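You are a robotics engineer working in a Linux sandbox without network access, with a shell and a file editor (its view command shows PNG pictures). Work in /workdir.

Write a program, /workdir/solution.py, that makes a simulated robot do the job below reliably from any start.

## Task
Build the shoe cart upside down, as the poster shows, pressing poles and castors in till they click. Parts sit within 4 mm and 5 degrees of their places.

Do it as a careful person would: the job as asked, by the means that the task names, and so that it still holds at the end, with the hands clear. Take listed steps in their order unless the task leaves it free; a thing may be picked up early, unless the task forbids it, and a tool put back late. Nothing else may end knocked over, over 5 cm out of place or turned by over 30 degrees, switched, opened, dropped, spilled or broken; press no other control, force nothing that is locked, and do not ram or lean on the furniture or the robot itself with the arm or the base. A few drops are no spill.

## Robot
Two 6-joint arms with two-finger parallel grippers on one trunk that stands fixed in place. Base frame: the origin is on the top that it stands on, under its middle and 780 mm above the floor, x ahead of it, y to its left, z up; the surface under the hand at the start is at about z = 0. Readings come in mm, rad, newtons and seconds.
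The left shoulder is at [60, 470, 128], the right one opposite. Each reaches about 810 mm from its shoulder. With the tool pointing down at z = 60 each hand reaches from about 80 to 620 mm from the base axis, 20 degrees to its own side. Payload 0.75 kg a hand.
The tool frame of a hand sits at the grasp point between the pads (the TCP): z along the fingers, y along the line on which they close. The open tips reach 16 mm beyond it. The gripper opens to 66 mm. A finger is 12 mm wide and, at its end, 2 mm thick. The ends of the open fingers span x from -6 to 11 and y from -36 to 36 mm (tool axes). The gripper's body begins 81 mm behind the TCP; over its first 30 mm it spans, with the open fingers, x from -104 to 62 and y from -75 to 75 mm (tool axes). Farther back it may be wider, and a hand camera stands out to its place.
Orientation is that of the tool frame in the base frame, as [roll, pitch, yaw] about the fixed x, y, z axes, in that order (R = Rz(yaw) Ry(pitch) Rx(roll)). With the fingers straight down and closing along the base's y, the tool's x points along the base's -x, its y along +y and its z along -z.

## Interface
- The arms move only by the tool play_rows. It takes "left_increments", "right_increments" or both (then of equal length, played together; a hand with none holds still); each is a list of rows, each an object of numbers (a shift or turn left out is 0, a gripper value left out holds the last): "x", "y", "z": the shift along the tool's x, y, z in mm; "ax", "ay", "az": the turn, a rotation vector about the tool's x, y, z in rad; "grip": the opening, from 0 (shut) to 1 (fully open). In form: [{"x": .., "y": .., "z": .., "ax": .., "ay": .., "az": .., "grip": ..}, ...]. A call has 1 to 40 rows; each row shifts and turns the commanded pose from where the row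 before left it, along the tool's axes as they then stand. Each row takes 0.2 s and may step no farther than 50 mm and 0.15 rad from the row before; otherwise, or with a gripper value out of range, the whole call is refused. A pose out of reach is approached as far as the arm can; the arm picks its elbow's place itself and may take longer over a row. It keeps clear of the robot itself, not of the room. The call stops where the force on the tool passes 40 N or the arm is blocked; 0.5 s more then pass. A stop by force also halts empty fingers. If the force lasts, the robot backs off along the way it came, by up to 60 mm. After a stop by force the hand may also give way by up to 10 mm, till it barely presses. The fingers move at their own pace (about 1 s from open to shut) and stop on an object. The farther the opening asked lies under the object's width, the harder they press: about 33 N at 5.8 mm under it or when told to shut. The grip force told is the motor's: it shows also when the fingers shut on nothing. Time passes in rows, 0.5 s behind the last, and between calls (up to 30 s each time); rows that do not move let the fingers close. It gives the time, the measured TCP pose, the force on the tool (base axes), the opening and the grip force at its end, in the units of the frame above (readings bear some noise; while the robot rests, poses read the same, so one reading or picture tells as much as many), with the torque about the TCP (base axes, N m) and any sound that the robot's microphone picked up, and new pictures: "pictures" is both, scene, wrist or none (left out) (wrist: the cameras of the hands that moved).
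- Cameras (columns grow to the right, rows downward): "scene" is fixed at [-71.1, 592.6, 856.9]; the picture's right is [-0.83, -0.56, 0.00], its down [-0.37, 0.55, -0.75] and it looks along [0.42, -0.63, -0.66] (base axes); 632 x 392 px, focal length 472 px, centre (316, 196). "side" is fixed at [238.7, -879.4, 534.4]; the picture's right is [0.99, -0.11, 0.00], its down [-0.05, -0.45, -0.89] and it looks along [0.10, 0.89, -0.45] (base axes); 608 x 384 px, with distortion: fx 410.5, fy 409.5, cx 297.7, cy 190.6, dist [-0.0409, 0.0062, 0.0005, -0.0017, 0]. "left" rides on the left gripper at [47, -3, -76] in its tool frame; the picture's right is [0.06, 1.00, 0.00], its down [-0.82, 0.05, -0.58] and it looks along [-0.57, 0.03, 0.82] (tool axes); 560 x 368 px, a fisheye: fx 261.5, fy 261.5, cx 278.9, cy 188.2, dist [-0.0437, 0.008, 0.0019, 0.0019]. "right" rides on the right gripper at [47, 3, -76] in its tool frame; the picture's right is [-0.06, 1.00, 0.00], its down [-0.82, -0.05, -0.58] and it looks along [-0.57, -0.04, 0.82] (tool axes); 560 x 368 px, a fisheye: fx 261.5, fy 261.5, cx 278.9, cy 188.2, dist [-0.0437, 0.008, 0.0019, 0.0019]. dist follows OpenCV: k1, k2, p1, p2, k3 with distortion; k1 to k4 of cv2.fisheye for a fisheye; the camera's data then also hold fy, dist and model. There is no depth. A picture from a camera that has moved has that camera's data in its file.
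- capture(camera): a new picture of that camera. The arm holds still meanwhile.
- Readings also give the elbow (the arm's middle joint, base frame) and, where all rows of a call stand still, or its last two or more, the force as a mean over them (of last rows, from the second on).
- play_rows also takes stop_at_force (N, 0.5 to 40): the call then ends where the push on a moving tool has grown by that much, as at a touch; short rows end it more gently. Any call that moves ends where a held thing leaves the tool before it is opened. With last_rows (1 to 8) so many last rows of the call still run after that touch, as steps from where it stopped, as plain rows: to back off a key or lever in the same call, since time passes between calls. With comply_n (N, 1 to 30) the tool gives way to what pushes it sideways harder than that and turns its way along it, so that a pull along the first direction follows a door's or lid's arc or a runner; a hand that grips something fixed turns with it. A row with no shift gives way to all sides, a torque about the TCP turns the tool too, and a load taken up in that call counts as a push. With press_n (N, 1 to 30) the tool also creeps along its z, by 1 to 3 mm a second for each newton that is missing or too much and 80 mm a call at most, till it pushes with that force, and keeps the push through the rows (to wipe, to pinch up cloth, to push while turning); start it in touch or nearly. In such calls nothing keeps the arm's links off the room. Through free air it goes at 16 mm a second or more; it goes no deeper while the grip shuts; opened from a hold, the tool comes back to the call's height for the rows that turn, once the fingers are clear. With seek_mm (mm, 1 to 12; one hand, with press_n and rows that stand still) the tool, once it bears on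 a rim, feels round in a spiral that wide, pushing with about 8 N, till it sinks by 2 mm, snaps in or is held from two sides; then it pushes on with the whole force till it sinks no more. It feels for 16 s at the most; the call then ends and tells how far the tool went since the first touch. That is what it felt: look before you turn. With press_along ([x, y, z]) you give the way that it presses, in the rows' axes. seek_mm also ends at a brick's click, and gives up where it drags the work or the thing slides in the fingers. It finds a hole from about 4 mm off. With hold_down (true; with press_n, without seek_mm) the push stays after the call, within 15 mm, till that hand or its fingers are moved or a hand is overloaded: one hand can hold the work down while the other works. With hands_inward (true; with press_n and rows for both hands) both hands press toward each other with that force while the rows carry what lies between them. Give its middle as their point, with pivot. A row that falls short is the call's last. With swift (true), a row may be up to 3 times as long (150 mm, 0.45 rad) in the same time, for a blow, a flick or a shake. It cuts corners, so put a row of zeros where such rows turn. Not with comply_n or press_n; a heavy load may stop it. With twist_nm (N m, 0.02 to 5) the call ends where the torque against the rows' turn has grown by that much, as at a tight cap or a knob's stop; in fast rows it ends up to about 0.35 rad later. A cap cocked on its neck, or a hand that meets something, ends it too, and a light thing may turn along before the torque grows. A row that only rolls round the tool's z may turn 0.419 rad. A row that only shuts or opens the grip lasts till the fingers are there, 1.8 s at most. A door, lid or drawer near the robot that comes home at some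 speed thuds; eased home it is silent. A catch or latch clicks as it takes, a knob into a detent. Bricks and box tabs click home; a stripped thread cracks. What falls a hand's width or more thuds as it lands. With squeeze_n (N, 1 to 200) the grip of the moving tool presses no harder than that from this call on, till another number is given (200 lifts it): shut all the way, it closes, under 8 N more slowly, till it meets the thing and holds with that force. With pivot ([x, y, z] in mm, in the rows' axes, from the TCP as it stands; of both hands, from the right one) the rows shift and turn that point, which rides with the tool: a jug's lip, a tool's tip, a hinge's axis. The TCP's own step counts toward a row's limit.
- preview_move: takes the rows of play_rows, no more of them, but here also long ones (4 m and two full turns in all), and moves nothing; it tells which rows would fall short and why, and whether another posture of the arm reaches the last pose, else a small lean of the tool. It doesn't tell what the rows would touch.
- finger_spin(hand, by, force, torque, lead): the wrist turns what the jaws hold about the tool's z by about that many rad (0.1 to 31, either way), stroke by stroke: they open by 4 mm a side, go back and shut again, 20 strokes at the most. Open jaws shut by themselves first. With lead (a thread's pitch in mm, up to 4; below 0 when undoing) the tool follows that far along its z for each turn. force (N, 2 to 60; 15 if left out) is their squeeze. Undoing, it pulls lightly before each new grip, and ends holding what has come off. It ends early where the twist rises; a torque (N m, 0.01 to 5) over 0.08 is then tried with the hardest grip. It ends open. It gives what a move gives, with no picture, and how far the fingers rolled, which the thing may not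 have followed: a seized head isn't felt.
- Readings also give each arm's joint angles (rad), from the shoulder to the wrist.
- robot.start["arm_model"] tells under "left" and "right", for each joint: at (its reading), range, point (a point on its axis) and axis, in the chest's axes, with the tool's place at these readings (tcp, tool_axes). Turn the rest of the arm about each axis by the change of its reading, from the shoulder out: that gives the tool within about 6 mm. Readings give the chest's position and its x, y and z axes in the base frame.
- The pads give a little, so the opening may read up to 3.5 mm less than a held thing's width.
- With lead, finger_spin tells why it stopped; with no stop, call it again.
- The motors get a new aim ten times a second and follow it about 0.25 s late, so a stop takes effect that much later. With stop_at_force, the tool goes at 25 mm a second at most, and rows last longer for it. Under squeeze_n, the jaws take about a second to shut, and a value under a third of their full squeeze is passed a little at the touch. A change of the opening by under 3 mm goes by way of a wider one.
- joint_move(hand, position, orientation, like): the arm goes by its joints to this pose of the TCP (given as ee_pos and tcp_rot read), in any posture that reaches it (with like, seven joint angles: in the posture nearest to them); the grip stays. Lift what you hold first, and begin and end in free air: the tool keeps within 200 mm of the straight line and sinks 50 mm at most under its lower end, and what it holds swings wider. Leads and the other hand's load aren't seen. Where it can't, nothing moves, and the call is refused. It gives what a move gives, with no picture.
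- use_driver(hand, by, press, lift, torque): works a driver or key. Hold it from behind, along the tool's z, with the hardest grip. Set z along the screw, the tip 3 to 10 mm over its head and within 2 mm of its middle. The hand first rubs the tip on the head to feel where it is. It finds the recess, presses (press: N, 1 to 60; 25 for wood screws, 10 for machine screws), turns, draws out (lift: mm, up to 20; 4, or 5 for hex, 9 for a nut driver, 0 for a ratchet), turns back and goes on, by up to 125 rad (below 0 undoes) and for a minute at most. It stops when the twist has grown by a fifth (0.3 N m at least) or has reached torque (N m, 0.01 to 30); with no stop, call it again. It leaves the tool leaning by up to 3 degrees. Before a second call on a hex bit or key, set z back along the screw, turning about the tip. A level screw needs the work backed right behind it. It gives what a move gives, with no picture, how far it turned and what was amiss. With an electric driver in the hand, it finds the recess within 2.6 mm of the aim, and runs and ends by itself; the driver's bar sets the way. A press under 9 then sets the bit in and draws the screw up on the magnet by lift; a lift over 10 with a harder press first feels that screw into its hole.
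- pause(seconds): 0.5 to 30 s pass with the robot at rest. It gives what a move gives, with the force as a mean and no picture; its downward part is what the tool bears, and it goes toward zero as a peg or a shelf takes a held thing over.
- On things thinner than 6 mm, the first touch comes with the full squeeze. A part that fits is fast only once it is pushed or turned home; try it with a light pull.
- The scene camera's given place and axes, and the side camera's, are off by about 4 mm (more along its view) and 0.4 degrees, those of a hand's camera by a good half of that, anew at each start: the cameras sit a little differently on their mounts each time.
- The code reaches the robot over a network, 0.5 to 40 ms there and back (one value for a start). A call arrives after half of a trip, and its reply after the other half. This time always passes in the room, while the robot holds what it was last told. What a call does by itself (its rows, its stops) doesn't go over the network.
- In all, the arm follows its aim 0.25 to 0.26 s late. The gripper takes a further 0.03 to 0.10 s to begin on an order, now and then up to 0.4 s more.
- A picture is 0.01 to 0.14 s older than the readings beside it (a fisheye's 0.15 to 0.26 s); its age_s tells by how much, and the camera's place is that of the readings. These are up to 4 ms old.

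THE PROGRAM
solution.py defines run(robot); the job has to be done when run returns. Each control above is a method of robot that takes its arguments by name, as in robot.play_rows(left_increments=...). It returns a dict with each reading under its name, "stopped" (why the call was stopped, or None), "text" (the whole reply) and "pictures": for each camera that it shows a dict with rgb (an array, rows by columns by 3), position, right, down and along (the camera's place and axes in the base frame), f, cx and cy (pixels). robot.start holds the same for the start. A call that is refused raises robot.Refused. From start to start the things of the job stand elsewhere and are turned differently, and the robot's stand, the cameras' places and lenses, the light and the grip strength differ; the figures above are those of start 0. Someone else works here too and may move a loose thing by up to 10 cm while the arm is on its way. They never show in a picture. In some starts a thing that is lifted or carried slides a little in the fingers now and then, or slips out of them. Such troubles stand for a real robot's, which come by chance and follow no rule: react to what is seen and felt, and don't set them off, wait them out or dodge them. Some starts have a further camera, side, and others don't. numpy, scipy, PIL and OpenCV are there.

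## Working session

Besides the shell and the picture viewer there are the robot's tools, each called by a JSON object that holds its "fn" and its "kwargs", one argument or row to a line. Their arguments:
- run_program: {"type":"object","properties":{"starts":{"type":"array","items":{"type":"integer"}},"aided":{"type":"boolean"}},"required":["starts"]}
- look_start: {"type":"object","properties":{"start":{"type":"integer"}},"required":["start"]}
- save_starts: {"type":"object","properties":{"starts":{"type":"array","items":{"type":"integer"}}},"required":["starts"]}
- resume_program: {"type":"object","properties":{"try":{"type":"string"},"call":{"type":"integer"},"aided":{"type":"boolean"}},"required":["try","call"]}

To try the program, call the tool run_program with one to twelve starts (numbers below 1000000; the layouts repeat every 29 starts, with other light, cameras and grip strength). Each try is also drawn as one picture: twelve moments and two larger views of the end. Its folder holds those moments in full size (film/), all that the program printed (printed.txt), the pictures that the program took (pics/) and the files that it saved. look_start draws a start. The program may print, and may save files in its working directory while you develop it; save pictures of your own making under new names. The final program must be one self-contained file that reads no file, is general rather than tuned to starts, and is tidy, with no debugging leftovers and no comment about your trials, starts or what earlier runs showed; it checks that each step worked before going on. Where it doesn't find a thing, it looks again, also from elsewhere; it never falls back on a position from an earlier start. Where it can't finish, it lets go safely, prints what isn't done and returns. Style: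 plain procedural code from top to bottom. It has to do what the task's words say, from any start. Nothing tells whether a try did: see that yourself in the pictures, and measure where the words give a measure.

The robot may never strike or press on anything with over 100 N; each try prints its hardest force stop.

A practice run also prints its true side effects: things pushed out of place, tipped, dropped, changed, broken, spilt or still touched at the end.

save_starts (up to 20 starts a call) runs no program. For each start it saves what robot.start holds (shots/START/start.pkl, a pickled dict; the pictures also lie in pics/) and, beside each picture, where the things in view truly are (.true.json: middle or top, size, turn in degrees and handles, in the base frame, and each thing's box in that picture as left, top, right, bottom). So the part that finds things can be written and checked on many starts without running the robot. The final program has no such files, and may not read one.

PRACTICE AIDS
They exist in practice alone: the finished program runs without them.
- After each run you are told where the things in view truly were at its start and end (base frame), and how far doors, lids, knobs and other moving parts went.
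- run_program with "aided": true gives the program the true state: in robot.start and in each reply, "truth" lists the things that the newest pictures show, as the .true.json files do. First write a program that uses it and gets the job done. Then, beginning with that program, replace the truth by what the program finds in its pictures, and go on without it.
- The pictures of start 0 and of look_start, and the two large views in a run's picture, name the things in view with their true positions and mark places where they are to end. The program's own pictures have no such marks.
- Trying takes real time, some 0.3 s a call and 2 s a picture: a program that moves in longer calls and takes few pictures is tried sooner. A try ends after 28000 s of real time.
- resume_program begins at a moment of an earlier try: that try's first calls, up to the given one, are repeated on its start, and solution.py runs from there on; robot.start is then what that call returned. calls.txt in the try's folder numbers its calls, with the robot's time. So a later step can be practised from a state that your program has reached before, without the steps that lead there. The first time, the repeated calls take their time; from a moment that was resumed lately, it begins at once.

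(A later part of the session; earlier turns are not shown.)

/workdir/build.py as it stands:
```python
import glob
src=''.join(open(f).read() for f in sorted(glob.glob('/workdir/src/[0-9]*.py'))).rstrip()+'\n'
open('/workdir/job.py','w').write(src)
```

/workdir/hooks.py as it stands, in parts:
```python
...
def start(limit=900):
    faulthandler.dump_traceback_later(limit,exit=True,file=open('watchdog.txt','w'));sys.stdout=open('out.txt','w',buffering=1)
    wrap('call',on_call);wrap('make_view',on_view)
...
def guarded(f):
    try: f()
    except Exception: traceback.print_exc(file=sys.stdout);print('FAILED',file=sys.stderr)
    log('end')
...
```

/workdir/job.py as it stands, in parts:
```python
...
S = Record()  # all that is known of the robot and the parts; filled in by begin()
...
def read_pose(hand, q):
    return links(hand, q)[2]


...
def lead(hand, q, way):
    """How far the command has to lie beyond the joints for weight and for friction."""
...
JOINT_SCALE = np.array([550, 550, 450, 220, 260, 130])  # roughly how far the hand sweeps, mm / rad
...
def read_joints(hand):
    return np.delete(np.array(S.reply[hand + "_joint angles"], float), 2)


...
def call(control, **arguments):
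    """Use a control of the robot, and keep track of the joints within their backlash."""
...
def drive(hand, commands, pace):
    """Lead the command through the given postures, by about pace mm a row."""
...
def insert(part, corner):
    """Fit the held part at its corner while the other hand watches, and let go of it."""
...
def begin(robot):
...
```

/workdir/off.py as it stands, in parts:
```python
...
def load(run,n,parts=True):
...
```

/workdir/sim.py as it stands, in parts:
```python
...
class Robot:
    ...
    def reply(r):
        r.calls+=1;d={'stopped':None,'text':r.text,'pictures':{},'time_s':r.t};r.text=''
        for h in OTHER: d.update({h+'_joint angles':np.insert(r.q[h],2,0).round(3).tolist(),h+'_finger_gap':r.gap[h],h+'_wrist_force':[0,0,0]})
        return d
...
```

View /workdir/v/a.png

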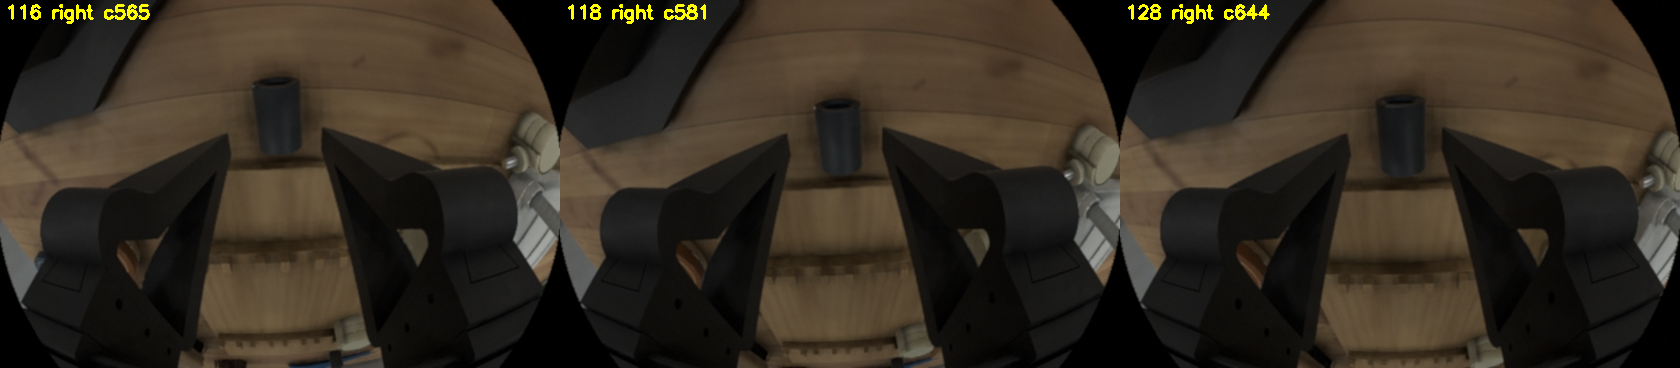

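```bash
cd /workdir; cat > solution.py <<'E'
import sys;sys.path.insert(0,'/workdir')
from hooks import *
def body(robot):
    job.begin(robot);D=[];h='right'
    def go(cmds,pace,tag,hold=0):
        drive(h,cmds,pace);D.append((tag,S.command[h].copy(),read_joints(h),S.reply['time_s'],np.array(S.reply[h+'_ee_pos'])))
    for k,q in enumerate(np.array([[.3,.55,.74,-.19,.72,.1],[.3,.3,1.4,1.44,.7,1.41],[.3,-.37,2.2,-.05,1.2,.79]])):
        go([q+lead(h,q,0)],42,(k,'go'))
        for way in (np.ones(6),np.array([-1,-1,-1,-1,-1,-1.])):
            for R in (10,2,2,5,5,10,10):
                go([q-way*R/JOINT_SCALE+lead(h,q,-way)],8,(k,'back',R,way[0],q))
                go([q+lead(h,q,way)],8,(k,'fwd',R,way[0],q))
            for i in range(1,7):
                go([q+lead(h,q,way)+way*i/JOINT_SCALE],8,(k,'inc',i,way[0],q))
            job.call('pause',seconds=4);D.append(((k,'wait',0,way[0],q),S.command[h].copy(),read_joints(h),S.reply['time_s'],np.array(S.reply[h+'_ee_pos'])))
        pickle.dump(D,open('D.pkl','wb'))
def run(robot):
    start(600);print(time.time());guarded(lambda:body(robot));print(time.time())
E
```

```text
(no output)
```

{"fn": "run_program", "kwargs": {
  "starts": [21,6,3],
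  "aided": true
}}

```text
start 21: the program ran to its end; ended at 227 s after 131 calls; force stops 0; side effects: none; picture: runs/028_start21/film.png
truly, at the start (base frame, mm): white cart shelf middle [385.0, 110.0, 17.0], turned -4.0 degrees; blue cart shelf middle [435.0, 293.0, 38.0], turned -16.0 degrees; castor sleeve middle [202.0, -124.0, 25.0], turned -34.0 degrees; castor sleeve middle [377.0, -128.0, 25.0], turned -121.0 degrees; castor sleeve middle [487.0, -120.0, 25.0], turned 130.0 degrees; castor sleeve middle [591.0, 84.0, 17.0], turned -2.0 degrees; cart pole middle [371.0, -165.0, 28.0], turned -89.0 degrees; castor middle [206.0, -32.0, 25.0], turned 91.0 degrees; cart pole middle [371.0, -205.0, 28.0], turned -89.0 degrees; castor middle [339.0, -66.0, 35.0], turned -89.0 degrees; cart pole middle [372.0, -245.0, 28.0], turned -89.0 degrees; castor middle [451.0, -47.0, 28.0], turned -166.0 degrees; cart pole middle [373.0, -285.0, 28.0], turned -89.0 degrees; castor middle [598.0, -72.0, 18.0], turned 112.0 degrees; second cart wheel pair middle [341.0, -66.0, 59.0], turned to -0.0 degrees (shut 0.0, open 360.0); cart parts board middle [371.0, -170.0, 14.0], turned -89.0 degrees
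truly, at the end (base frame, mm): white cart shelf middle [385.0, 110.0, 17.0], turned -4.0 degrees; blue cart shelf middle [435.0, 293.0, 38.0], turned -16.0 degrees; castor sleeve middle [202.0, -124.0, 25.0], turned -34.0 degrees; castor sleeve middle [377.0, -128.0, 25.0], turned -121.0 degrees; castor sleeve middle [487.0, -120.0, 25.0], turned 130.0 degrees; castor sleeve middle [591.0, 84.0, 17.0], turned -2.0 degrees; cart pole middle [371.0, -165.0, 28.0], turned -89.0 degrees; castor middle [206.0, -32.0, 25.0], turned 91.0 degrees; cart pole middle [371.0, -205.0, 28.0], turned -89.0 degrees; castor middle [339.0, -66.0, 35.0], turned -89.0 degrees; cart pole middle [372.0, -245.0, 28.0], turned -89.0 degrees; castor middle [451.0, -47.0, 28.0], turned -166.0 degrees; cart pole middle [373.0, -285.0, 28.0], turned -89.0 degrees; castor middle [598.0, -72.0, 18.0], turned 112.0 degrees; lid of the brown polish middle [280.0, -380.0, 16.0], turned -80.0 degrees; lid of the black polish middle [330.0, -480.0, 16.0], turned -115.0 degrees
truly, parts that move: second cart wheel pair turns from 0 (shut) to 360 (open) degrees: -0 at the start, -0 to -0 on the way, -0 at the end; spray bottle trigger turns from 0 (shut) to 20 (open) degrees: -0 at the start, -0 to -0 on the way, -0 at the end; fourth cart wheel pair turns from 0 (shut) to 360 (open) degrees: 5 at the start, 5 to 5 on the way, 5 at the end; third cart wheel pair turns from 0 (shut) to 360 (open) degrees: 0.5 at the start, 0.5 to 0.5 on the way, 0.5 at the end

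start 6: the program ran to its end; ended at 224 s after 131 calls; force stops 0; side effects: none; picture: runs/028_start6/film.png
truly, at the start (base frame, mm): white cart shelf middle [385.0, 5.0, 17.0], turned 0.0 degrees; blue cart shelf middle [385.0, 270.0, 17.0], turned 0.0 degrees; castor sleeve middle [504.0, -212.0, 25.0], turned 80.0 degrees; castor sleeve middle [434.0, -223.0, 25.0], turned 89.0 degrees; castor sleeve middle [181.0, -150.0, 11.0], turned 92.0 degrees; castor sleeve middle [620.0, -152.0, 17.0], turned -41.0 degrees; cart pole middle [385.0, -273.0, 28.0], turned -90.0 degrees; castor middle [269.0, -173.0, 35.0], turned -90.0 degrees; cart pole middle [385.0, -313.0, 28.0], turned -90.0 degrees; castor middle [354.0, -173.0, 35.0], turned -90.0 degrees; cart pole middle [385.0, -353.0, 28.0], turned -90.0 degrees; castor middle [439.0, -173.0, 35.0], turned -90.0 degrees; cart pole middle [385.0, -393.0, 28.0], turned -90.0 degrees; castor middle [673.0, -128.0, 11.0], turned -74.0 degrees; sponge middle [290.0, 500.0, 16.0]; spray bottle trigger middle [616.0, 462.0, 225.0], turned to -0.0 degrees (shut 0.0, open 20.0)
truly, at the end (base frame, mm): white cart shelf middle [385.0, 5.0, 17.0], turned 0.0 degrees; blue cart shelf middle [385.0, 270.0, 17.0], turned 0.0 degrees; castor sleeve middle [504.0, -212.0, 25.0], turned 80.0 degrees; castor sleeve middle [434.0, -223.0, 25.0], turned 89.0 degrees; castor sleeve middle [181.0, -150.0, 11.0], turned 92.0 degrees; castor sleeve middle [620.0, -152.0, 17.0], turned -41.0 degrees; cart pole middle [385.0, -273.0, 28.0], turned -90.0 degrees; castor middle [269.0, -173.0, 35.0], turned -90.0 degrees; cart pole middle [385.0, -313.0, 28.0], turned -90.0 degrees; castor middle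 [354.0, -173.0, 35.0], turned -90.0 degrees; cart pole middle [385.0, -353.0, 28.0], turned -90.0 degrees; castor middle [439.0, -173.0, 35.0], turned -90.0 degrees; cart pole middle [385.0, -393.0, 28.0], turned -90.0 degrees; castor middle [673.0, -128.0, 11.0], turned -74.0 degrees; lid of the brown polish middle [280.0, -480.0, 16.0], turned -80.0 degrees; shoe brush middle [465.0, -475.0, 21.0], turned 7.0 degrees
truly, parts that move: spray bottle trigger turns from 0 (shut) to 20 (open) degrees: -0 at the start, -0 to -0 on the way, -0 at the end; third cart wheel pair turns from 0 (shut) to 360 (open) degrees: -0 at the start, -0 to -0 on the way, -0 at the end; fourth cart wheel pair turns from 0 (shut) to 360 (open) degrees: -11.7 at the start, -11.7 to -11.7 on the way, -11.7 at the end

start 3: the program ran to its end; ended at 223 s after 131 calls; force stops 0; side effects: none; picture: runs/028_start3/film.png
truly, at the start (base frame, mm): white cart shelf middle [385.0, 5.0, 17.0], turned 0.0 degrees; blue cart shelf middle [385.0, 270.0, 17.0], turned 0.0 degrees; castor sleeve middle [176.0, -322.0, 11.0], turned -87.0 degrees; castor sleeve middle [598.0, -99.0, 17.0], turned -9.0 degrees; castor sleeve middle [598.0, -230.0, 17.0], turned -1.0 degrees; castor sleeve middle [600.0, -51.0, 17.0], turned -133.0 degrees; cart pole middle [385.0, -273.0, 28.0], turned -90.0 degrees; castor middle [275.0, -159.0, 28.0], turned 180.0 degrees; cart pole middle [385.0, -313.0, 28.0], turned -90.0 degrees; castor middle [281.0, -218.0, 16.0], turned 86.0 degrees; cart pole middle [385.0, -353.0, 28.0], turned -90.0 degrees; castor middle [186.0, -132.0, 18.0], turned 118.0 degrees; cart pole middle [385.0, -393.0, 28.0], turned -90.0 degrees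; castor middle [445.0, -221.0, 26.0], turned 49.0 degrees; first cart wheel pair middle [275.0, -166.0, 50.0], turned to 0.0 degrees (shut 0.0, open 360.0); second cart wheel pair middle [262.0, -216.0, 31.0], turned to -1.6 degrees (shut 0.0, open 360.0)
truly, at the end (base frame, mm): white cart shelf middle [385.0, 5.0, 17.0], turned 0.0 degrees; blue cart shelf middle [385.0, 270.0, 17.0], turned 0.0 degrees; castor sleeve middle [176.0, -322.0, 11.0], turned -87.0 degrees; castor sleeve middle [598.0, -99.0, 17.0], turned -9.0 degrees; castor sleeve middle [598.0, -230.0, 17.0], turned -1.0 degrees; castor sleeve middle [600.0, -51.0, 17.0], turned -133.0 degrees; cart pole middle [385.0, -273.0, 28.0], turned -90.0 degrees; castor middle [275.0, -159.0, 28.0], turned 180.0 degrees; cart pole middle [385.0, -313.0, 28.0], turned -90.0 degrees; castor middle [281.0, -218.0, 16.0], turned 86.0 degrees; cart pole middle [385.0, -353.0, 28.0], turned -90.0 degrees; castor middle [186.0, -132.0, 18.0], turned 118.0 degrees; cart pole middle [385.0, -393.0, 28.0], turned -90.0 degrees; castor middle [445.0, -221.0, 26.0], turned 49.0 degrees; lid of the brown polish middle [280.0, -480.0, 16.0], turned -80.0 degrees; tin of brown shoe polish middle [280.0, -480.0, 8.0], turned -80.0 degrees
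truly, parts that move: first cart wheel pair turns from 0 (shut) to 360 (open) degrees: 0 at the start, 0 to 0 on the way, 0 at the end; second cart wheel pair turns from 0 (shut) to 360 (open) degrees: -1.6 at the start, -1.6 to -1.6 on the way, -1.6 at the end; spray bottle trigger turns from 0 (shut) to 20 (open) degrees: -0 at the start, -0 to -0 on the way, -0 at the end
```

{"fn": "run_program", "kwargs": {
  "starts": [10],
  "aided": true
}}

```text
start 10: the program ran to its end; ended at 6 s after 4 calls; force stops 1, the hardest at 47 N; side effects: none; picture: runs/029_start10/film.png
truly, at the start (base frame, mm): white cart shelf middle [335.0, 5.0, 17.0], turned 0.0 degrees; blue cart shelf middle [335.0, 270.0, 17.0], turned 0.0 degrees; castor sleeve middle [251.0, -226.0, 25.0], turned -14.0 degrees; castor sleeve middle [131.0, -179.0, 11.0], turned 89.0 degrees; castor sleeve middle [148.0, -265.0, 17.0], turned -9.0 degrees; castor sleeve middle [538.0, -233.0, 17.0], turned 177.0 degrees; cart pole middle [335.0, -273.0, 28.0], turned -90.0 degrees; castor middle [403.0, -234.0, 16.0], turned 91.0 degrees; cart pole middle [335.0, -313.0, 28.0], turned -90.0 degrees; castor middle [304.0, -173.0, 35.0], turned -90.0 degrees; cart pole middle [335.0, -353.0, 28.0], turned -90.0 degrees; castor middle [389.0, -173.0, 35.0], turned -90.0 degrees; cart pole middle [335.0, -393.0, 28.0], turned -90.0 degrees; castor middle [456.0, -154.0, 28.0], turned 121.0 degrees; spray bottle trigger middle [566.0, 462.0, 225.0], turned to -0.0 degrees (shut 0.0, open 20.0); sponge middle [240.0, 500.0, 16.0]
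truly, at the end (base frame, mm): white cart shelf middle [335.0, 5.0, 17.0], turned 0.0 degrees; blue cart shelf middle [335.0, 270.0, 17.0], turned 0.0 degrees; castor sleeve middle [251.0, -226.0, 25.0], turned -14.0 degrees; castor sleeve middle [131.0, -179.0, 11.0], turned 89.0 degrees; castor sleeve middle [148.0, -265.0, 17.0], turned -9.0 degrees; castor sleeve middle [538.0, -233.0, 17.0], turned 177.0 degrees; cart pole middle [335.0, -273.0, 28.0], turned -90.0 degrees; castor middle [403.0, -234.0, 16.0], turned 91.0 degrees; cart pole middle [335.0, -313.0, 28.0], turned -90.0 degrees; castor middle [304.0, -173.0, 35.0], turned -90.0 degrees; cart pole middle [335.0, -353.0, 28.0], turned -90.0 degrees; castor middle [389.0, -173.0, 35.0], turned -90.0 degrees; cart pole middle [335.0, -393.0, 28.0], turned -90.0 degrees; castor middle [456.0, -154.0, 28.0], turned 121.0 degrees; spray bottle trigger middle [566.0, 462.0, 225.0], turned to -0.0 degrees (shut 0.0, open 20.0); sponge middle [240.0, 500.0, 16.0]
truly, parts that move: spray bottle trigger turns from 0 (shut) to 20 (open) degrees: -0 at the start, -0 to -0 on the way, -0 at the end
FAILED
```

```bash
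cd /workdir; for r in runs/028_start* runs/029_start10; do head -1 $r/out.txt; tail -1 $r/out.txt; done; cat > t53.py <<'E'
import pickle,numpy as np,sys
np.set_printoptions(suppress=True,linewidth=200,precision=1)
for s in sys.argv[1:]:
    D=pickle.load(open(f'runs/028_start{s}/D.pkl','rb'));print('start',s)
    line=''
    for tag,c,r,t,p in D:
        if tag[1]=='go': print('posture',tag[0]);continue
        q=tag[4];e=np.round((r-q)*1000*tag[3]).astype(int)
        if tag[1]=='back': line='R%2d w%+d back '%(tag[2],tag[3])+' '.join('%4d'%x for x in e)
        elif tag[1]=='fwd': print(line,' | fwd',' '.join('%4d'%x for x in e),'| cmd-q',' '.join('%4d'%x for x in np.round((c-r)*1000)))
        else: print('   %s %d'%(tag[1],tag[2]),' '*38,' '.join('%4d'%x for x in e),'| cmd-q',' '.join('%4d'%x for x in np.round((c-r)*1000)))
E
python t53.py 21
```

```text
1797919120.616734
1797919365.8252697
1797919119.1270936
1797919359.2087271
1797919119.911281
1797919364.1701896
1797919425.8673093
1797919430.962115
start 21
posture 0
R10 w+1 back  -22  -19  -33  -56  -43  -86  | fwd    4    2    7    8    4    8 | cmd-q    4   -7   -3   -1   -2    5
R 2 w+1 back  -10   -7   -9   -7  -11  -37  | fwd    2    3    7    8    4    6 | cmd-q    6   -8   -3   -1   -2    7
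R 2 w+1 back   -9   -9   -5  -18  -17  -25  | fwd    5    0   19    7   -6   13 | cmd-q    3   -5  -15    0    8    0
R 5 w+1 back  -16  -12  -14  -23  -27  -53  | fwd    5   -2   24    3   -6   13 | cmd-q    3   -3  -20    4    8    0
R 5 w+1 back  -14   -5  -35  -30  -18  -51  | fwd    5    0   10   -2   -4   17 | cmd-q    3   -5   -6    9    6   -4
R10 w+1 back  -24  -25  -24  -51  -43  -91  | fwd    5    3    5    3    4   13 | cmd-q    3   -8   -1    4   -2    0
R10 w+1 back  -22  -23  -24  -54  -45  -84  | fwd    4    3   16    5   -1   10 | cmd-q    4   -8  -12    2    3    3
   inc 1                                           7    5   17    5    3   22 | cmd-q    2   -8  -10    6    3   -1
   inc 2                                           9    7   23    8   11   27 | cmd-q    2   -8  -14    8   -1    2
   inc 3                                           9   10   21   26   17   27 | cmd-q    4   -9  -10   -6   -3    9
   inc 4                                          11   12   19   24   17   38 | cmd-q    4   -9   -6    1    1    6
   inc 5                                          12   14   19   26   24   45 | cmd-q    5  -10   -3    3   -2    7
   inc 6                                          14   15   31   29   22   59 | cmd-q    4   -9  -13    5    3    0
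   wait 0                                          14   15   33   29   22   59 | cmd-q    4   -9  -15    5    3    0
R10 w-1 back  -23  -19  -42  -49  -39  -85  | fwd    5    7   -4    5   10   13 | cmd-q   -3  -47  -21   -3   -1    0
R 2 w-1 back   -9   -7  -10  -14  -11  -29  | fwd    5    2   14    7    3   14 | cmd-q   -3  -52   -3   -1   -8    1
R 2 w-1 back   -9   -9  -10  -17  -17  -26  | fwd    5    2   10    9    3   13 | cmd-q   -3  -52   -7    1   -8    0
R 5 w-1 back  -16  -10  -23  -22  -24  -54  | fwd    5    4    3    9    4   11 | cmd-q   -3  -50  -14    1   -7   -2
R 5 w-1 back  -14  -12  -17  -22  -25  -52  | fwd    5    4   10    0    8   16 | cmd-q   -3  -50   -7   -8   -3    3
R10 w-1 back  -23  -28  -16  -45  -39  -90  | fwd    3    5   12    7    6   13 | cmd-q   -5  -49   -5   -1   -5    0
R10 w-1 back  -23  -17  -37  -42  -30  -94  | fwd    7    4    9    0    3   20 | cmd-q   -1  -50   -8   -8   -8    7
   inc 1                                          10    7   10    0   11   27 | cmd-q    1  -49  -10  -13   -4    6
   inc 2                                          12    9   12   12   13   30 | cmd-q    1  -49  -10   -5   -6    1
   inc 3                                          12    9   17   23   17   32 | cmd-q   -1  -50   -7    1   -5   -4
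   inc 4                                          12   14   17   28   24   37 | cmd-q   -3  -47   -9    2   -2   -7
   inc 5                                          12   18   17   32   24   49 | cmd-q   -5  -45  -12    1   -6   -3
   inc 6                                          16   19   17   32   27   62 | cmd-q   -2  -46  -14   -3   -7    3
   wait 0                                          17   21   19   32   29   62 | cmd-q   -1  -44  -12   -3   -5    3
posture 1
R10 w+1 back  -22  -22  -23  -51  -44  -92  | fwd    4    4    3    7    2   11 | cmd-q    4   -7    1    6    5    2
R 2 w+1 back  -10   -9   -7  -16   -9  -35  | fwd    4    0    5    7    2    9 | cmd-q    4   -3   -1    6    5    4
R 2 w+1 back  -12   -7   -9  -11   -9  -35  | fwd    4   -2   12   12    2    2 | cmd-q    4   -1   -8    1    5   11
R 5 w+1 back  -14  -14  -11  -26  -23  -56  | fwd    4    2    7    7    3    9 | cmd-q    4   -5   -3    6    4    4
R 5 w+1 back  -14  -12  -16  -32  -21  -47  | fwd    2    2    5   10    5    2 | cmd-q    6   -5   -1    3    2   11
R10 w+1 back  -26  -22  -28  -51  -39  -98  | fwd    2    2    7    7    5    9 | cmd-q    6   -5   -3    6    2    4
R10 w+1 back  -26  -26  -21  -51  -37  -94  | fwd    2   -2    8    7    2    7 | cmd-q    6   -1   -4    6    5    6
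   inc 1                                           5    0   14   19    5    9 | cmd-q    4   -1   -7   -2    5   12
   inc 2                                           9    2   17   19   10   19 | cmd-q    2   -1   -8    3    4   10
   inc 3                                           9    7   17   28   17   21 | cmd-q    4   -4   -6   -2    1   15
   inc 4                                           9    9   17   24   21   40 | cmd-q    6   -5   -4    7    1    4
   inc 5                                          12   11   19   35   24   40 | cmd-q    5   -5   -3    0    2   12
   inc 6                                          14   12   21   33   26   54 | cmd-q    4   -4   -3    7    4    5
   wait 0                                          14   16   22   37   30   54 | cmd-q    4   -8   -4    3    0    5
R10 w-1 back  -21  -21  -29  -57  -44  -74  | fwd    9    3    4    5   -7   15 | cmd-q    1  -45  -13    0  -14    2
R 2 w-1 back   -5   -5  -12  -21  -14  -19  | fwd    9    5    2    7    2   14 | cmd-q    1  -43  -15    2   -5    1
R 2 w-1 back   -5   -2  -15  -17  -14  -23  | fwd    7    7    2   12    0   12 | cmd-q   -1  -41  -15    7   -7   -1
R 5 w-1 back  -12  -11  -14  -26  -26  -51  | fwd    7    7    2   11    2   14 | cmd-q   -1  -41  -15    6   -5    1
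R 5 w-1 back   -7   -9  -21  -38  -28  -35  | fwd    7    5    4    9   -2    9 | cmd-q   -1  -43  -13    4   -9   -4
R10 w-1 back  -21  -18  -31  -56  -44  -81  | fwd    7    5    2    7   -2   15 | cmd-q   -1  -43  -15    2   -9    2
R10 w-1 back  -21  -21  -28  -59  -42  -81  | fwd    9    5    5   12   -5    9 | cmd-q    1  -43  -12    7  -12   -4
   inc 1                                          10    9    7   11    5   24 | cmd-q    1  -41  -13    1   -6    3
   inc 2                                          10   10   11   16   11   24 | cmd-q   -1  -42  -11    2   -3   -5
   inc 3                                          12   10   12   25   14   31 | cmd-q   -1  -44  -12    6   -4   -5
   inc 4                                          14   14   12   21   16   50 | cmd-q   -1  -42  -14   -2   -6    6
   inc 5                                          16   14   16   26   16   50 | cmd-q   -1  -44  -13   -2  -10   -2
   inc 6                                          17   16   23   42   18   50 | cmd-q   -1  -43   -8   10  -12   -9
   wait 0                                          19   17   26   42   19   52 | cmd-q    1  -42   -5   10  -11   -7
posture 2
R10 w+1 back  -26  -21  -29  -48  -36  -90  | fwd    2   -2    4    3    4    8 | cmd-q    6    7    0    4    2    5
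R 2 w+1 back  -14   -7  -11  -16   -8  -33  | fwd    0    0    1    5    8    2 | cmd-q    8    5    3    2   -2   11
R 2 w+1 back  -10   -9  -10  -18   -8  -27  | fwd    2    0    1    6    6    1 | cmd-q    6    5    3    1    0   12
R 5 w+1 back  -22  -17  -17  -27  -17  -57  | fwd    0   -2    3    3    8    2 | cmd-q    8    7    1    4   -2   11
R 5 w+1 back  -22  -17  -18  -25  -17  -59  | fwd   -3    0    3    8    8    2 | cmd-q   11    5    1   -1   -2   11
R10 w+1 back  -26  -24  -27  -49  -36  -88  | fwd    4   -2    4    1    4    9 | cmd-q    4    7    0    6    2    4
R10 w+1 back  -31  -24  -27  -48  -36  -97  | fwd   -3    0    4    8    6   -1 | cmd-q   11    5    0   -1    0   14
   inc 1                                           2    2    8   10   10   11 | cmd-q    7    4   -2    1    0   10
   inc 2                                           4    5   10   12   13   22 | cmd-q    7    3   -2    4    1    7
   inc 3                                           5    7   11   17   15   29 | cmd-q    8    3    0    4    3    7
   inc 4                                           7   12   11   22   18   37 | cmd-q    8    0    2    3    3    7
   inc 5                                          11   12   15   24   23   48 | cmd-q    6    2    0    6    2    4
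   inc 6                                          16   12   20   29   29   60 | cmd-q    2    3   -3    5    0   -1
   wait 0                                          18   14   20   29   30   62 | cmd-q    0    1   -3    5   -1   -3
R10 w-1 back  -19  -17  -25  -48  -43  -86  | fwd   14    4    4    1   -1   19 | cmd-q    6  -23  -13   -6   -8    6
R 2 w-1 back   -2   -5   -8  -15  -11  -16  | fwd   10    7    4    4    1   17 | cmd-q    2  -20  -13   -3   -6    4
R 2 w-1 back   -4   -3   -8  -13  -13  -20  | fwd   10    5    1    2    1   15 | cmd-q    2  -22  -16   -5   -6    2
R 5 w-1 back   -9   -9  -15  -29  -23  -41  | fwd   12    5    6    2   -3   17 | cmd-q    4  -22  -11   -5  -10    4
R 5 w-1 back  -12  -10  -18  -27  -20  -46  | fwd    9    9    4    2   -3   19 | cmd-q    1  -18  -13   -5  -10    6
R10 w-1 back  -18  -21  -25  -48  -41  -79  | fwd   12    2   11    2   -4   20 | cmd-q    4  -25   -6   -5  -11    7
R10 w-1 back  -16  -19  -22  -48  -46  -76  | fwd   14    5    6    4   -1   22 | cmd-q    6  -22  -11   -3   -8    9
   inc 1                                          14   10    8    8    6   26 | cmd-q    5  -19  -11   -4   -5    5
   inc 2                                          16   10   10   16    6   33 | cmd-q    5  -21  -11   -1   -9    4
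   inc 3                                          16   12   11   20   10   38 | cmd-q    3  -21  -13   -1   -9    2
   inc 4                                          17   12   15   23   10   48 | cmd-q    2  -23  -11   -3  -13    4
   inc 5                                          22   19   17   23   18   62 | cmd-q    5  -18  -11   -7   -8   10
   inc 6                                          24   21   17   27   22   71 | cmd-q    6  -17  -13   -8   -8   12
   wait 0                                          24   23   20   29   24   71 | cmd-q    6  -15  -10   -6   -6   12
```

```bash
cd /workdir; cat > t54.py <<'E'
from off import *
import sys
np.set_printoptions(suppress=True,linewidth=200,precision=1)
for s in (21,6,3):
    D=pickle.load(open(f'runs/028_start{s}/D.pkl','rb'))
    E=np.array([read_pose('right',r)[:3,3]-p for tag,c,r,t,p in D]);print(s,'FK(read)-ee',E.mean(0),E.std(0))
    if s==21:
        for (tag,c,r,t,p),e in list(zip(D,E))[1:24]: print(tag[1:3],r.tolist(),p,e,read_pose('right',c)[:3,3]-p,t)
E
python t54.py; python t53.py 6 | sed -n 2,16p;  python t53.py 3 | sed -n 2,16p
```

```text
21 FK(read)-ee [ 0.3  0.1 -0.1] [0.2 0.3 0.4]
('back', 10) [0.278, 0.531, 0.707, -0.246, 0.677, 0.014] [ 716.3 -315.6  391. ] [ 0.1  1.3 -0.5] [-13.8  -4.7  39.1] 6.8
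('fwd', 10) [0.304, 0.552, 0.747, -0.182, 0.724, 0.108] [ 712.1 -290.6  348.3] [ 0.5  0.2 -0.9] [-1.4  2.   5.1] 9.6
('back', 2) [0.29, 0.543, 0.731, -0.197, 0.709, 0.063] [ 714.3 -301.7  365.1] [ 0.3  0.5 -1.1] [-11.5  -5.   40.4] 11.6
('fwd', 2) [0.302, 0.553, 0.747, -0.182, 0.724, 0.106] [ 712.8 -291.4  346.5] [ 0.4 -0.2  0.2] [-2.1  2.8  6.9] 13.5
('back', 2) [0.291, 0.541, 0.735, -0.208, 0.703, 0.075] [ 714.3 -301.2  365.3] [ 0.4 -0.5 -0.5] [-11.5  -5.5  40.2] 15.4
('fwd', 2) [0.305, 0.55, 0.759, -0.183, 0.714, 0.113] [ 712.3 -289.7  345.7] [ 0.4  0.2 -0.8] [-1.6  1.1  7.7] 17.5
('back', 5) [0.284, 0.538, 0.726, -0.213, 0.693, 0.047] [ 715.3 -306.1  373.7] [ 0.6 -0.6 -0.7] [-12.4  -5.7  41. ] 19.9
('fwd', 5) [0.305, 0.548, 0.764, -0.187, 0.714, 0.113] [ 712.3 -290.   343.7] [ 0.1 -0.1  0.3] [-1.6  1.4  9.7] 22.4
('back', 5) [0.286, 0.545, 0.705, -0.22, 0.702, 0.049] [ 715.8 -306.8  377.4] [ 0.6  0.5 -0.7] [-12.9  -5.   37.3] 24.7
('fwd', 5) [0.305, 0.55, 0.75, -0.192, 0.716, 0.117] [ 712.8 -290.4  348.7] [ 0.1 -0.3  0.3] [-2.1  1.8  4.7] 27.1
('back', 10) [0.276, 0.525, 0.716, -0.241, 0.677, 0.009] [ 715.1 -315.3  390.2] [ 0.3 -0.1 -0.1] [-12.6  -5.   39.9] 29.8
('fwd', 10) [0.305, 0.553, 0.745, -0.187, 0.724, 0.113] [ 712.5 -290.3  347.2] [0.3 0.  0.5] [-1.8  1.7  6.2] 32.6
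('back', 10) [0.278, 0.527, 0.716, -0.244, 0.675, 0.016] [ 715.5 -314.9  389.7] [ 0.3  0.7 -0.4] [-13.   -5.4  40.4] 35.3
('fwd', 10) [0.304, 0.553, 0.756, -0.185, 0.719, 0.11] [ 713.2 -290.4  343.1] [ 0.  -0.   0.3] [-2.5  1.8 10.3] 38.1
('inc', 1) [0.307, 0.555, 0.757, -0.185, 0.723, 0.122] [ 712.7 -288.6  341.1] [ 0.1  0.  -0.2] [-2.4  1.7  9.2] 38.8
('inc', 2) [0.309, 0.557, 0.763, -0.182, 0.731, 0.127] [ 711.6 -287.7  336.5] [ 0.4  0.5 -1.2] [-1.7  2.5 10.8] 39.6
('inc', 3) [0.309, 0.56, 0.761, -0.164, 0.737, 0.127] [ 711.4 -285.   332.9] [ 0.1 -0.  -0.2] [-1.9  1.5 11.3] 40.3
('inc', 4) [0.311, 0.562, 0.759, -0.166, 0.737, 0.138] [ 711.5 -284.5  333. ] [ 0.1  0.7 -0.7] [-2.5  2.6  8.2] 41.1
('inc', 5) [0.312, 0.564, 0.759, -0.164, 0.744, 0.145] [ 710.6 -282.7  330.4] [ 0.6 -0.5 -0.7] [-2.1  2.5  7.8] 41.8
('inc', 6) [0.314, 0.565, 0.771, -0.161, 0.742, 0.159] [ 710.4 -281.5  324.3] [ 0.4  0.1 -0.6] [-2.4  3.  10.8] 42.6
('wait', 0) [0.314, 0.565, 0.773, -0.161, 0.742, 0.159] [ 710.3 -280.6  322.6] [ 0.4 -0.8  0.2] [-2.3  2.1 12.5] 47.1
('back', 10) [0.323, 0.569, 0.782, -0.141, 0.759, 0.185] [ 707.1 -274.3  313.1] [ 0.1  0.6 -0.5] [-1.3  2.5 10. ] 48.1
('fwd', 10) [0.295, 0.543, 0.744, -0.195, 0.71, 0.087] [ 713.1 -297.9  358.5] [ 0.6  0.2 -0.8] [-10.5  -5.4  40.9] 50.8
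6 FK(read)-ee [ 0.4  0.1 -0.2] [0.2 0.3 0.4]
3 FK(read)-ee [ 0.4  0.1 -0.1] [0.2 0.3 0.5]
posture 0
R10 w+1 back  -24  -23  -26  -47  -43  -88  | fwd    5    3    7    7    4   12 | cmd-q    3   -8   -3    0   -2    1
R 2 w+1 back   -9  -16    4  -12  -20  -30  | fwd    4    2   17   10    3    5 | cmd-q    4   -7  -13   -3   -1    8
R 2 w+1 back  -16   -4  -23   -5   -8  -41  | fwd    9    2   16   -2    1   20 | cmd-q   -1   -7  -12    9    1   -7
R 5 w+1 back  -14  -12  -23  -30  -20  -48  | fwd    4    3   10   12    4    8 | cmd-q    4   -8   -6   -5   -2    5
R 5 w+1 back  -14  -21   -9  -30  -34  -48  | fwd    5   -4   19    0   -8   17 | cmd-q    3   -1  -15    7   10   -4
R10 w+1 back  -26  -28  -24  -46  -48  -90  | fwd    5   -5   24    0  -11   15 | cmd-q    3    0  -20    7   13   -2
R10 w+1 back  -21  -32  -19  -60  -50  -81  | fwd    5    2   12   10    4   10 | cmd-q    3   -7   -8   -3   -2    3
   inc 1                                           7    3   26   10   -3   20 | cmd-q    2   -6  -19    1    9    1
   inc 2                                           7   12   14   15   17   26 | cmd-q    4  -13   -5    1   -7    3
   inc 3                                          11   14   10   15   20   34 | cmd-q    2  -13    1    5   -6    2
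   inc 4                                          12   14   19   19   20   43 | cmd-q    3  -11   -6    6   -2    1
   inc 5                                          14   14   23   24   24   52 | cmd-q    3  -10   -7    5   -2    0
   inc 6                                          16   14   26   31   24   64 | cmd-q    2   -8   -8    3    1   -5
   wait 0                                          16   15   30   31   24   64 | cmd-q    2   -9  -12    3    1   -5
posture 0
R10 w+1 back  -22  -23  -28  -53  -43  -91  | fwd    5    5    2    3    4   12 | cmd-q    3  -10    2    4   -2    1
R 2 w+1 back  -10   -9  -14   -7   -8  -34  | fwd    2    3   16   10   -3    6 | cmd-q    6   -8  -12   -3    5    7
R 2 w+1 back   -9  -16   -2  -16  -15  -30  | fwd    5   -2   19    2   -6   19 | cmd-q    3   -3  -15    5    8   -6
R 5 w+1 back  -16  -21   -7  -26  -29  -53  | fwd    7    5    5    3    1   13 | cmd-q    1  -10   -1    4    1    0
R 5 w+1 back  -16  -14  -14  -28  -24  -55  | fwd    4    0   14    7   -3    8 | cmd-q    4   -5  -10    0    5    5
R10 w+1 back  -24  -30  -19  -53  -48  -90  | fwd    4    2    9    7   -3   10 | cmd-q    4   -7   -5    0    5    3
R10 w+1 back  -24  -28  -21  -54  -45  -88  | fwd    5    5    5    0    1   15 | cmd-q    3  -10   -1    7    1   -2
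   inc 1                                           5    5   10   10    4   13 | cmd-q    4   -8   -3    1    2    8
   inc 2                                           9    5   19    8    4   33 | cmd-q    2   -6  -10    8    6   -4
   inc 3                                          12    9   17   15   15   36 | cmd-q    1   -8   -6    5   -1    0
   inc 4                                          12    9   23   22   15   40 | cmd-q    3   -6  -10    3    3    4
   inc 5                                          14    9   33   24   13   54 | cmd-q    3   -5  -17    5    9   -2
   inc 6                                          16   10   33   28   17   62 | cmd-q    2   -4  -15    6    8   -3
   wait 0                                          16   12   33   28   17   62 | cmd-q    2   -6  -15    6    8   -3
```

```bash
cd /workdir; cat > solution.py <<'E'
import sys;sys.path.insert(0,'/workdir')
from hooks import *
def body(robot):
    job.begin(robot);D=[];h='right'
    def rec(tag): D.append((tag,S.command[h].copy(),read_joints(h),S.reply['time_s'],np.array(S.reply[h+'_ee_pos']),np.r_[S.reply[h+'_wrist_force'],S.reply[h+'_wrist_torque']],np.array(S.reply[h+'_tcp_rot'])))
    def go(cmds,pace,tag): drive(h,cmds,pace);rec(tag)
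    def jm(q,tag):
        S.command[h]=q.copy();T=read_pose(h,q)
        job.call("joint_move",hand=h,position=T[:3,3].tolist(),orientation=Rotation.from_matrix(T[:3,:3]).as_euler("xyz").tolist(),like=np.insert(q,2,0).tolist());rec(tag)
    q=np.array([.85,.55,.74,-.19,.72,.1]);way=np.ones(6)
    go([q+lead(h,q,0)],42,'go')
    B,F=q-way*3/JOINT_SCALE+lead(h,q,-way),q+lead(h,q,way)
    for k in range(5):
        go([B],8,'back');go([F],8,'fwd')
        for i in range(2): job.call('play_rows',right_increments=[{}]);rec(' null')
    for k in range(5):
        jm(B,'jback');jm(F,'jfwd')
    for k in range(4):
        go([B],8,'back');go([F],2,'slow')
    for k in range(4):
        go([B],30,'back');go([F],30,'fast')
    for i in range(1,7): jm(F+way*i/JOINT_SCALE,'jinc')
    pickle.dump(D,open('D.pkl','wb'))
def run(robot):
    start(600);guarded(lambda:body(robot))
E
cat > t55.py <<'E'
import pickle,numpy as np,tab,json,glob
np.set_printoptions(suppress=True,linewidth=200,precision=0)
for s in range(29):
    st=pickle.load(open(f'shots/{s}/start.pkl','rb'));T={}
    for f in glob.glob(f'shots/{s}/pics/*.true.json'):
        j=json.load(open(f));j=j if isinstance(j,list) else j.get('things',j)
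        for t in j: T[t['name']]=t.get('centre')
    print(s,np.array(st['pictures']['scene']['position']),T.get('white cart shelf'),T.get('sponge'),T.get('spray bottle'),T.get('tin of brown shoe polish'),T.get('shoehorn'),'side' in st['pictures'])
E
python t55.py
```

```text
0 [-71. 593. 857.] [385.0, 5.0, 17.0] [290.0, 500.0, 16.0] None None None True
1 [-131.  632.  826.] [385.0, 5.0, 17.0] [290.0, 500.0, 16.0] None None None True
2 [-254. 1117. 1383.] [385.0, 5.0, 17.0] [290.0, 500.0, 16.0] None None None True
3 [302. 768. 840.] [385.0, 5.0, 17.0] None None None None True
4 [193. 600. 963.] [382.0, 113.0, 17.0] [290.0, 600.0, 16.0] None None None True
5 [191. 677. 904.] [385.0, 55.0, 17.0] None None None None True
6 [  13.  440. 1011.] [385.0, 5.0, 17.0] [290.0, 500.0, 16.0] None None None True
7 [-359.  803. 1022.] [384.0, 15.0, 17.0] [290.0, 500.0, 16.0] None None None True
8 [-51. 466. 982.] [385.0, 5.0, 17.0] [290.0, 500.0, 16.0] None None None True
9 [-54. 483. 942.] [385.0, 5.0, 17.0] [290.0, 500.0, 16.0] None None None True
10 [-106. -374. 1013.] [335.0, 5.0, 17.0] [240.0, 500.0, 16.0] None None None True
11 [ -65.  938. 1098.] [385.0, 10.0, 17.0] [290.0, 500.0, 16.0] None None None True
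12 [ -76.  820. 1175.] [385.0, 8.0, 21.0] [290.0, 500.0, 16.0] None None None True
13 [-498.  823.  926.] [335.0, 8.0, 17.0] [240.0, 500.0, 16.0] None None None True
14 [ 95. 544. 991.] [385.0, 5.0, 17.0] [290.0, 500.0, 16.0] None None None True
15 [  -77. -1350.  1102.] [385.0, 10.0, 17.0] [290.0, 500.0, 16.0] None None None True
16 [-150.  685. 1255.] [385.0, 9.0, 17.0] [290.0, 500.0, 16.0] None None None True
17 [-162.  551.  834.] [335.0, 55.0, 17.0] None None None None True
18 [ 43. 575. 969.] [385.0, 55.0, 17.0] None None None None True
19 [ 324. -785.  750.] [385.0, 5.0, 17.0] [290.0, 500.0, 16.0] None None None True
20 [ -2. 479. 979.] [385.0, 5.0, 17.0] [290.0, 500.0, 16.0] None None None True
21 [-229.  732. 1131.] [385.0, 110.0, 17.0] None None None None True
22 [-80. 478. 959.] [349.0, 19.0, 21.0] None None None None True
23 [ 31. 678. 763.] [385.0, 5.0, 17.0] [290.0, 500.0, 16.0] None None None True
24 [-62. 560. 875.] [385.0, 63.0, 17.0] None None None None True
25 [ -74.  840. 1177.] [385.0, 55.0, 17.0] [290.0, 550.0, 16.0] None None None True
26 [ -53. -473.  977.] [333.0, 73.0, 17.0] None None None None True
27 [-127.  702. 1265.] [385.0, 6.0, 17.0] [290.0, 500.0, 16.0] None None None True
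28 [-13. 643. 885.] [385.0, 7.0, 17.0] [290.0, 500.0, 16.0] None None None True
```

{"fn": "run_program", "kwargs": {
  "starts": [21],
  "aided": true
}}

```text
start 21: the program ran to its end; ended at 89 s after 55 calls; force stops 0; side effects: none; picture: runs/030_start21/film.png
truly, at the start (base frame, mm): white cart shelf middle [385.0, 110.0, 17.0], turned -4.0 degrees; blue cart shelf middle [435.0, 293.0, 38.0], turned -16.0 degrees; castor sleeve middle [202.0, -124.0, 25.0], turned -34.0 degrees; castor sleeve middle [377.0, -128.0, 25.0], turned -121.0 degrees; castor sleeve middle [487.0, -120.0, 25.0], turned 130.0 degrees; castor sleeve middle [591.0, 84.0, 17.0], turned -2.0 degrees; cart pole middle [371.0, -165.0, 28.0], turned -89.0 degrees; castor middle [206.0, -32.0, 25.0], turned 91.0 degrees; cart pole middle [371.0, -205.0, 28.0], turned -89.0 degrees; castor middle [339.0, -66.0, 35.0], turned -89.0 degrees; cart pole middle [372.0, -245.0, 28.0], turned -89.0 degrees; castor middle [451.0, -47.0, 28.0], turned -166.0 degrees; cart pole middle [373.0, -285.0, 28.0], turned -89.0 degrees; castor middle [598.0, -72.0, 18.0], turned 112.0 degrees; second cart wheel pair middle [341.0, -66.0, 59.0], turned to -0.0 degrees (shut 0.0, open 360.0); cart parts board middle [371.0, -170.0, 14.0], turned -89.0 degrees
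truly, at the end (base frame, mm): white cart shelf middle [385.0, 110.0, 17.0], turned -4.0 degrees; blue cart shelf middle [435.0, 293.0, 38.0], turned -16.0 degrees; castor sleeve middle [202.0, -124.0, 25.0], turned -34.0 degrees; castor sleeve middle [377.0, -128.0, 25.0], turned -121.0 degrees; castor sleeve middle [487.0, -120.0, 25.0], turned 130.0 degrees; castor sleeve middle [591.0, 84.0, 17.0], turned -2.0 degrees; cart pole middle [371.0, -165.0, 28.0], turned -89.0 degrees; castor middle [206.0, -32.0, 25.0], turned 91.0 degrees; cart pole middle [371.0, -205.0, 28.0], turned -89.0 degrees; castor middle [339.0, -66.0, 35.0], turned -89.0 degrees; cart pole middle [372.0, -245.0, 28.0], turned -89.0 degrees; castor middle [451.0, -47.0, 28.0], turned -166.0 degrees; cart pole middle [373.0, -285.0, 28.0], turned -89.0 degrees; castor middle [598.0, -72.0, 18.0], turned 112.0 degrees; third cart wheel pair middle [453.0, -54.0, 50.0], turned to 0.5 degrees (shut 0.0, open 360.0); fourth cart wheel pair middle [595.0, -49.0, 18.0], turned to 5.0 degrees (shut 0.0, open 360.0)
truly, parts that move: second cart wheel pair turns from 0 (shut) to 360 (open) degrees: -0 at the start, -0 to -0 on the way, -0 at the end; third cart wheel pair turns from 0 (shut) to 360 (open) degrees: 0.5 at the start, 0.5 to 0.5 on the way, 0.5 at the end; fourth cart wheel pair turns from 0 (shut) to 360 (open) degrees: 5 at the start, 5 to 5 on the way, 5 at the end
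```

```bash
cd /workdir; cat > t56.py <<'E'
from off import *
np.set_printoptions(suppress=True,linewidth=200,precision=1)
D=pickle.load(open(f'runs/030_start21/D.pkl','rb'));t0=0
for tag,c,r,t,p,F,rot in D:
    if 'back' not in tag: print('%-6s'%tag,' '.join('%4d'%x for x in np.round((c-r)*1000)),'|',p,'F',F[:3],F[3:].round(2).tolist(),'dt %.1f'%(t-t0))
    t0=t
E
python t56.py; grep -v "^$" runs/029_start10/out.txt | grep -i "stop" | head -2 | cut -c1-200
```

```text
go       -2   -8  -10   -4  -14   -5 | [520.4  18.  364. ] F [-4.9 -5.3 -3.4] [-0.04, 0.1, 0.0] dt 4.6
fwd       1   -5   -5    0   -1    1 | [521.   24.7 348.6] F [-0.6 -0.4  1. ] [-0.01, 0.08, 0.05] dt 2.3
 null     1   -7   -5    4   -1    1 | [521.3  24.9 347.3] F [-0.7 -1.8  0.1] [0.04, -0.04, 0.06] dt 0.8
 null     1   -7   -5    4   -1    1 | [521.2  25.  347. ] F [-0.4 -1.8  0.3] [0.08, -0.06, 0.04] dt 0.7
fwd       1   -8    2    2   -2    0 | [521.5  25.  349.9] F [-1.1 -1.5  0.4] [0.08, -0.03, 0.01] dt 2.1
 null     1  -10    2    2   -6    0 | [521.7  25.  346.7] F [-2.4 -3.4 -1.5] [0.08, -0.11, 0.0] dt 0.8
 null     1  -12    2    2   -6    0 | [521.6  25.1 346.5] F [-2.5 -4.  -1. ] [0.11, -0.07, -0.02] dt 0.7
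fwd       3   -5   -1    2   -1    0 | [521.3  24.5 349.6] F [ 0.2 -0.7  1.3] [0.1, -0.06, 0.07] dt 2.1
 null     1   -8   -1    2   -2    0 | [521.4  25.  347.5] F [-1.8 -1.7 -1. ] [0.11, -0.07, 0.02] dt 0.8
 null     1   -8   -1    2   -2    0 | [521.4  25.1 347.2] F [-1.9 -2.  -1. ] [0.1, -0.05, 0.04] dt 0.7
fwd       3  -10    4    2   -4    0 | [522.1  24.9 348.7] F [-0.3  0.6  1.3] [-0.02, 0.01, 0.01] dt 2.1
 null     3  -10    2    2   -4    0 | [522.2  24.7 347.3] F [2.2 0.5 2. ] [-0.01, 0.04, 0.02] dt 0.8
 null     3  -10    2    2   -4    0 | [522.2  24.8 347. ] F [ 0.6 -0.1  1.4] [-0.03, 0.03, 0.03] dt 0.7
fwd      -1   -8    2    4   -2    0 | [520.2  26.2 348.9] F [-1.9 -2.3 -0.6] [0.09, -0.12, 0.04] dt 2.1
 null    -1  -10    2    0   -2    1 | [519.9  26.8 347.8] F [-2.  -2.2 -0.1] [0.13, -0.1, 0.03] dt 0.8
 null    -1  -10    2    0   -2    1 | [519.9  26.8 347.6] F [-1.  -1.8 -1.2] [0.11, -0.1, 0.0] dt 0.7
jfwd      5   -8    0    0   -2    3 | [522.5  24.3 348.1] F [-1.8 -3.5 -1. ] [0.06, -0.11, 0.0] dt 0.8
jfwd      5   -7    0   -1    1    5 | [522.2  24.2 350.1] F [ 1.  -0.3  0.9] [0.05, -0.11, 0.0] dt 0.8
jfwd      3   -8    4    2   -1    7 | [521.9  24.3 350.6] F [0.5 0.  1.2] [0.1, -0.11, 0.02] dt 0.9
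jfwd      3   -5   -3    2    1    7 | [522.3  23.9 349.6] F [0.4 0.2 1.3] [0.0, -0.02, 0.0] dt 0.8
jfwd      5   -5   -8    2    5    1 | [522.3  23.8 348.5] F [0.9 1.3 1.8] [-0.1, 0.03, -0.04] dt 0.8
slow      3   -7   -6    0    3    1 | [521.4  24.9 347.3] F [ 0.2 -0.8  0.2] [0.03, 0.01, 0.05] dt 6.6
slow      1   -3  -17    9    6   -4 | [521.5  24.5 345.6] F [-2.6 -4.7 -1.7] [0.06, -0.13, -0.01] dt 6.5
slow      1   -5  -19    5    1    1 | [520.8  24.6 343. ] F [-5.2 -6.7 -3.5] [0.08, -0.13, 0.03] dt 6.6
slow     -1   -1  -22   18    8   -9 | [520.7  24.6 345.2] F [-2.4 -3.7 -1.4] [0.1, -0.04, 0.02] dt 6.5
fast      3   -7    2    9    3    0 | [522.6  24.1 350.8] F [-1.   0.1  1.1] [0.06, -0.13, 0.03] dt 1.0
fast      3   -7   -6    9    6   -2 | [522.9  23.7 348.5] F [0.5 0.4 2. ] [0.0, 0.03, 0.02] dt 1.0
fast      1   -8    6    7   -1    1 | [521.9  25.1 350.7] F [-0.2  0.2  0.1] [0.12, -0.1, 0.02] dt 1.0
fast      5    0  -15    5   10    5 | [522.2  23.1 349.4] F [0.3 0.5 0.3] [0.05, -0.06, 0.03] dt 1.0
jinc      2   -8  -14    4    3    4 | [521.7  25.3 339.3] F [-5.5 -6.7 -4.2] [0.08, -0.13, 0.0] dt 0.8
jinc      2   -8  -12    6   -1    3 | [519.7  26.5 337.3] F [-3.9 -6.  -3.5] [0.09, -0.1, 0.01] dt 0.7
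jinc      3  -11   -6    5   -6    2 | [518.7  27.9 333.3] F [-4.5 -6.5 -2.6] [0.05, -0.11, 0.02] dt 0.8
jinc      1   -9   -3    8   -2   -3 | [517.2  29.4 333. ] F [ 0.1 -0.8  1.3] [-0.1, 0.04, -0.03] dt 0.7
jinc      3  -10   -7    1    2    2 | [516.   30.5 329.1] F [1.1 1.1 2.7] [0.0, 0.04, 0.0] dt 0.8
jinc      1   -8   -5    6    3   -2 | [514.4  32.1 328.4] F [0.3 0.7 0.5] [0.05, -0.04, -0.01] dt 0.7
[3 4s] STOPPED stopped in row 11 (right hand): the force on the tool passed its limit at 47 N (the readings are from after the stop); the commanded pose is now the measured one
    raise Trouble(f"the {hand} arm stopped: {reply['stopped']}")
```

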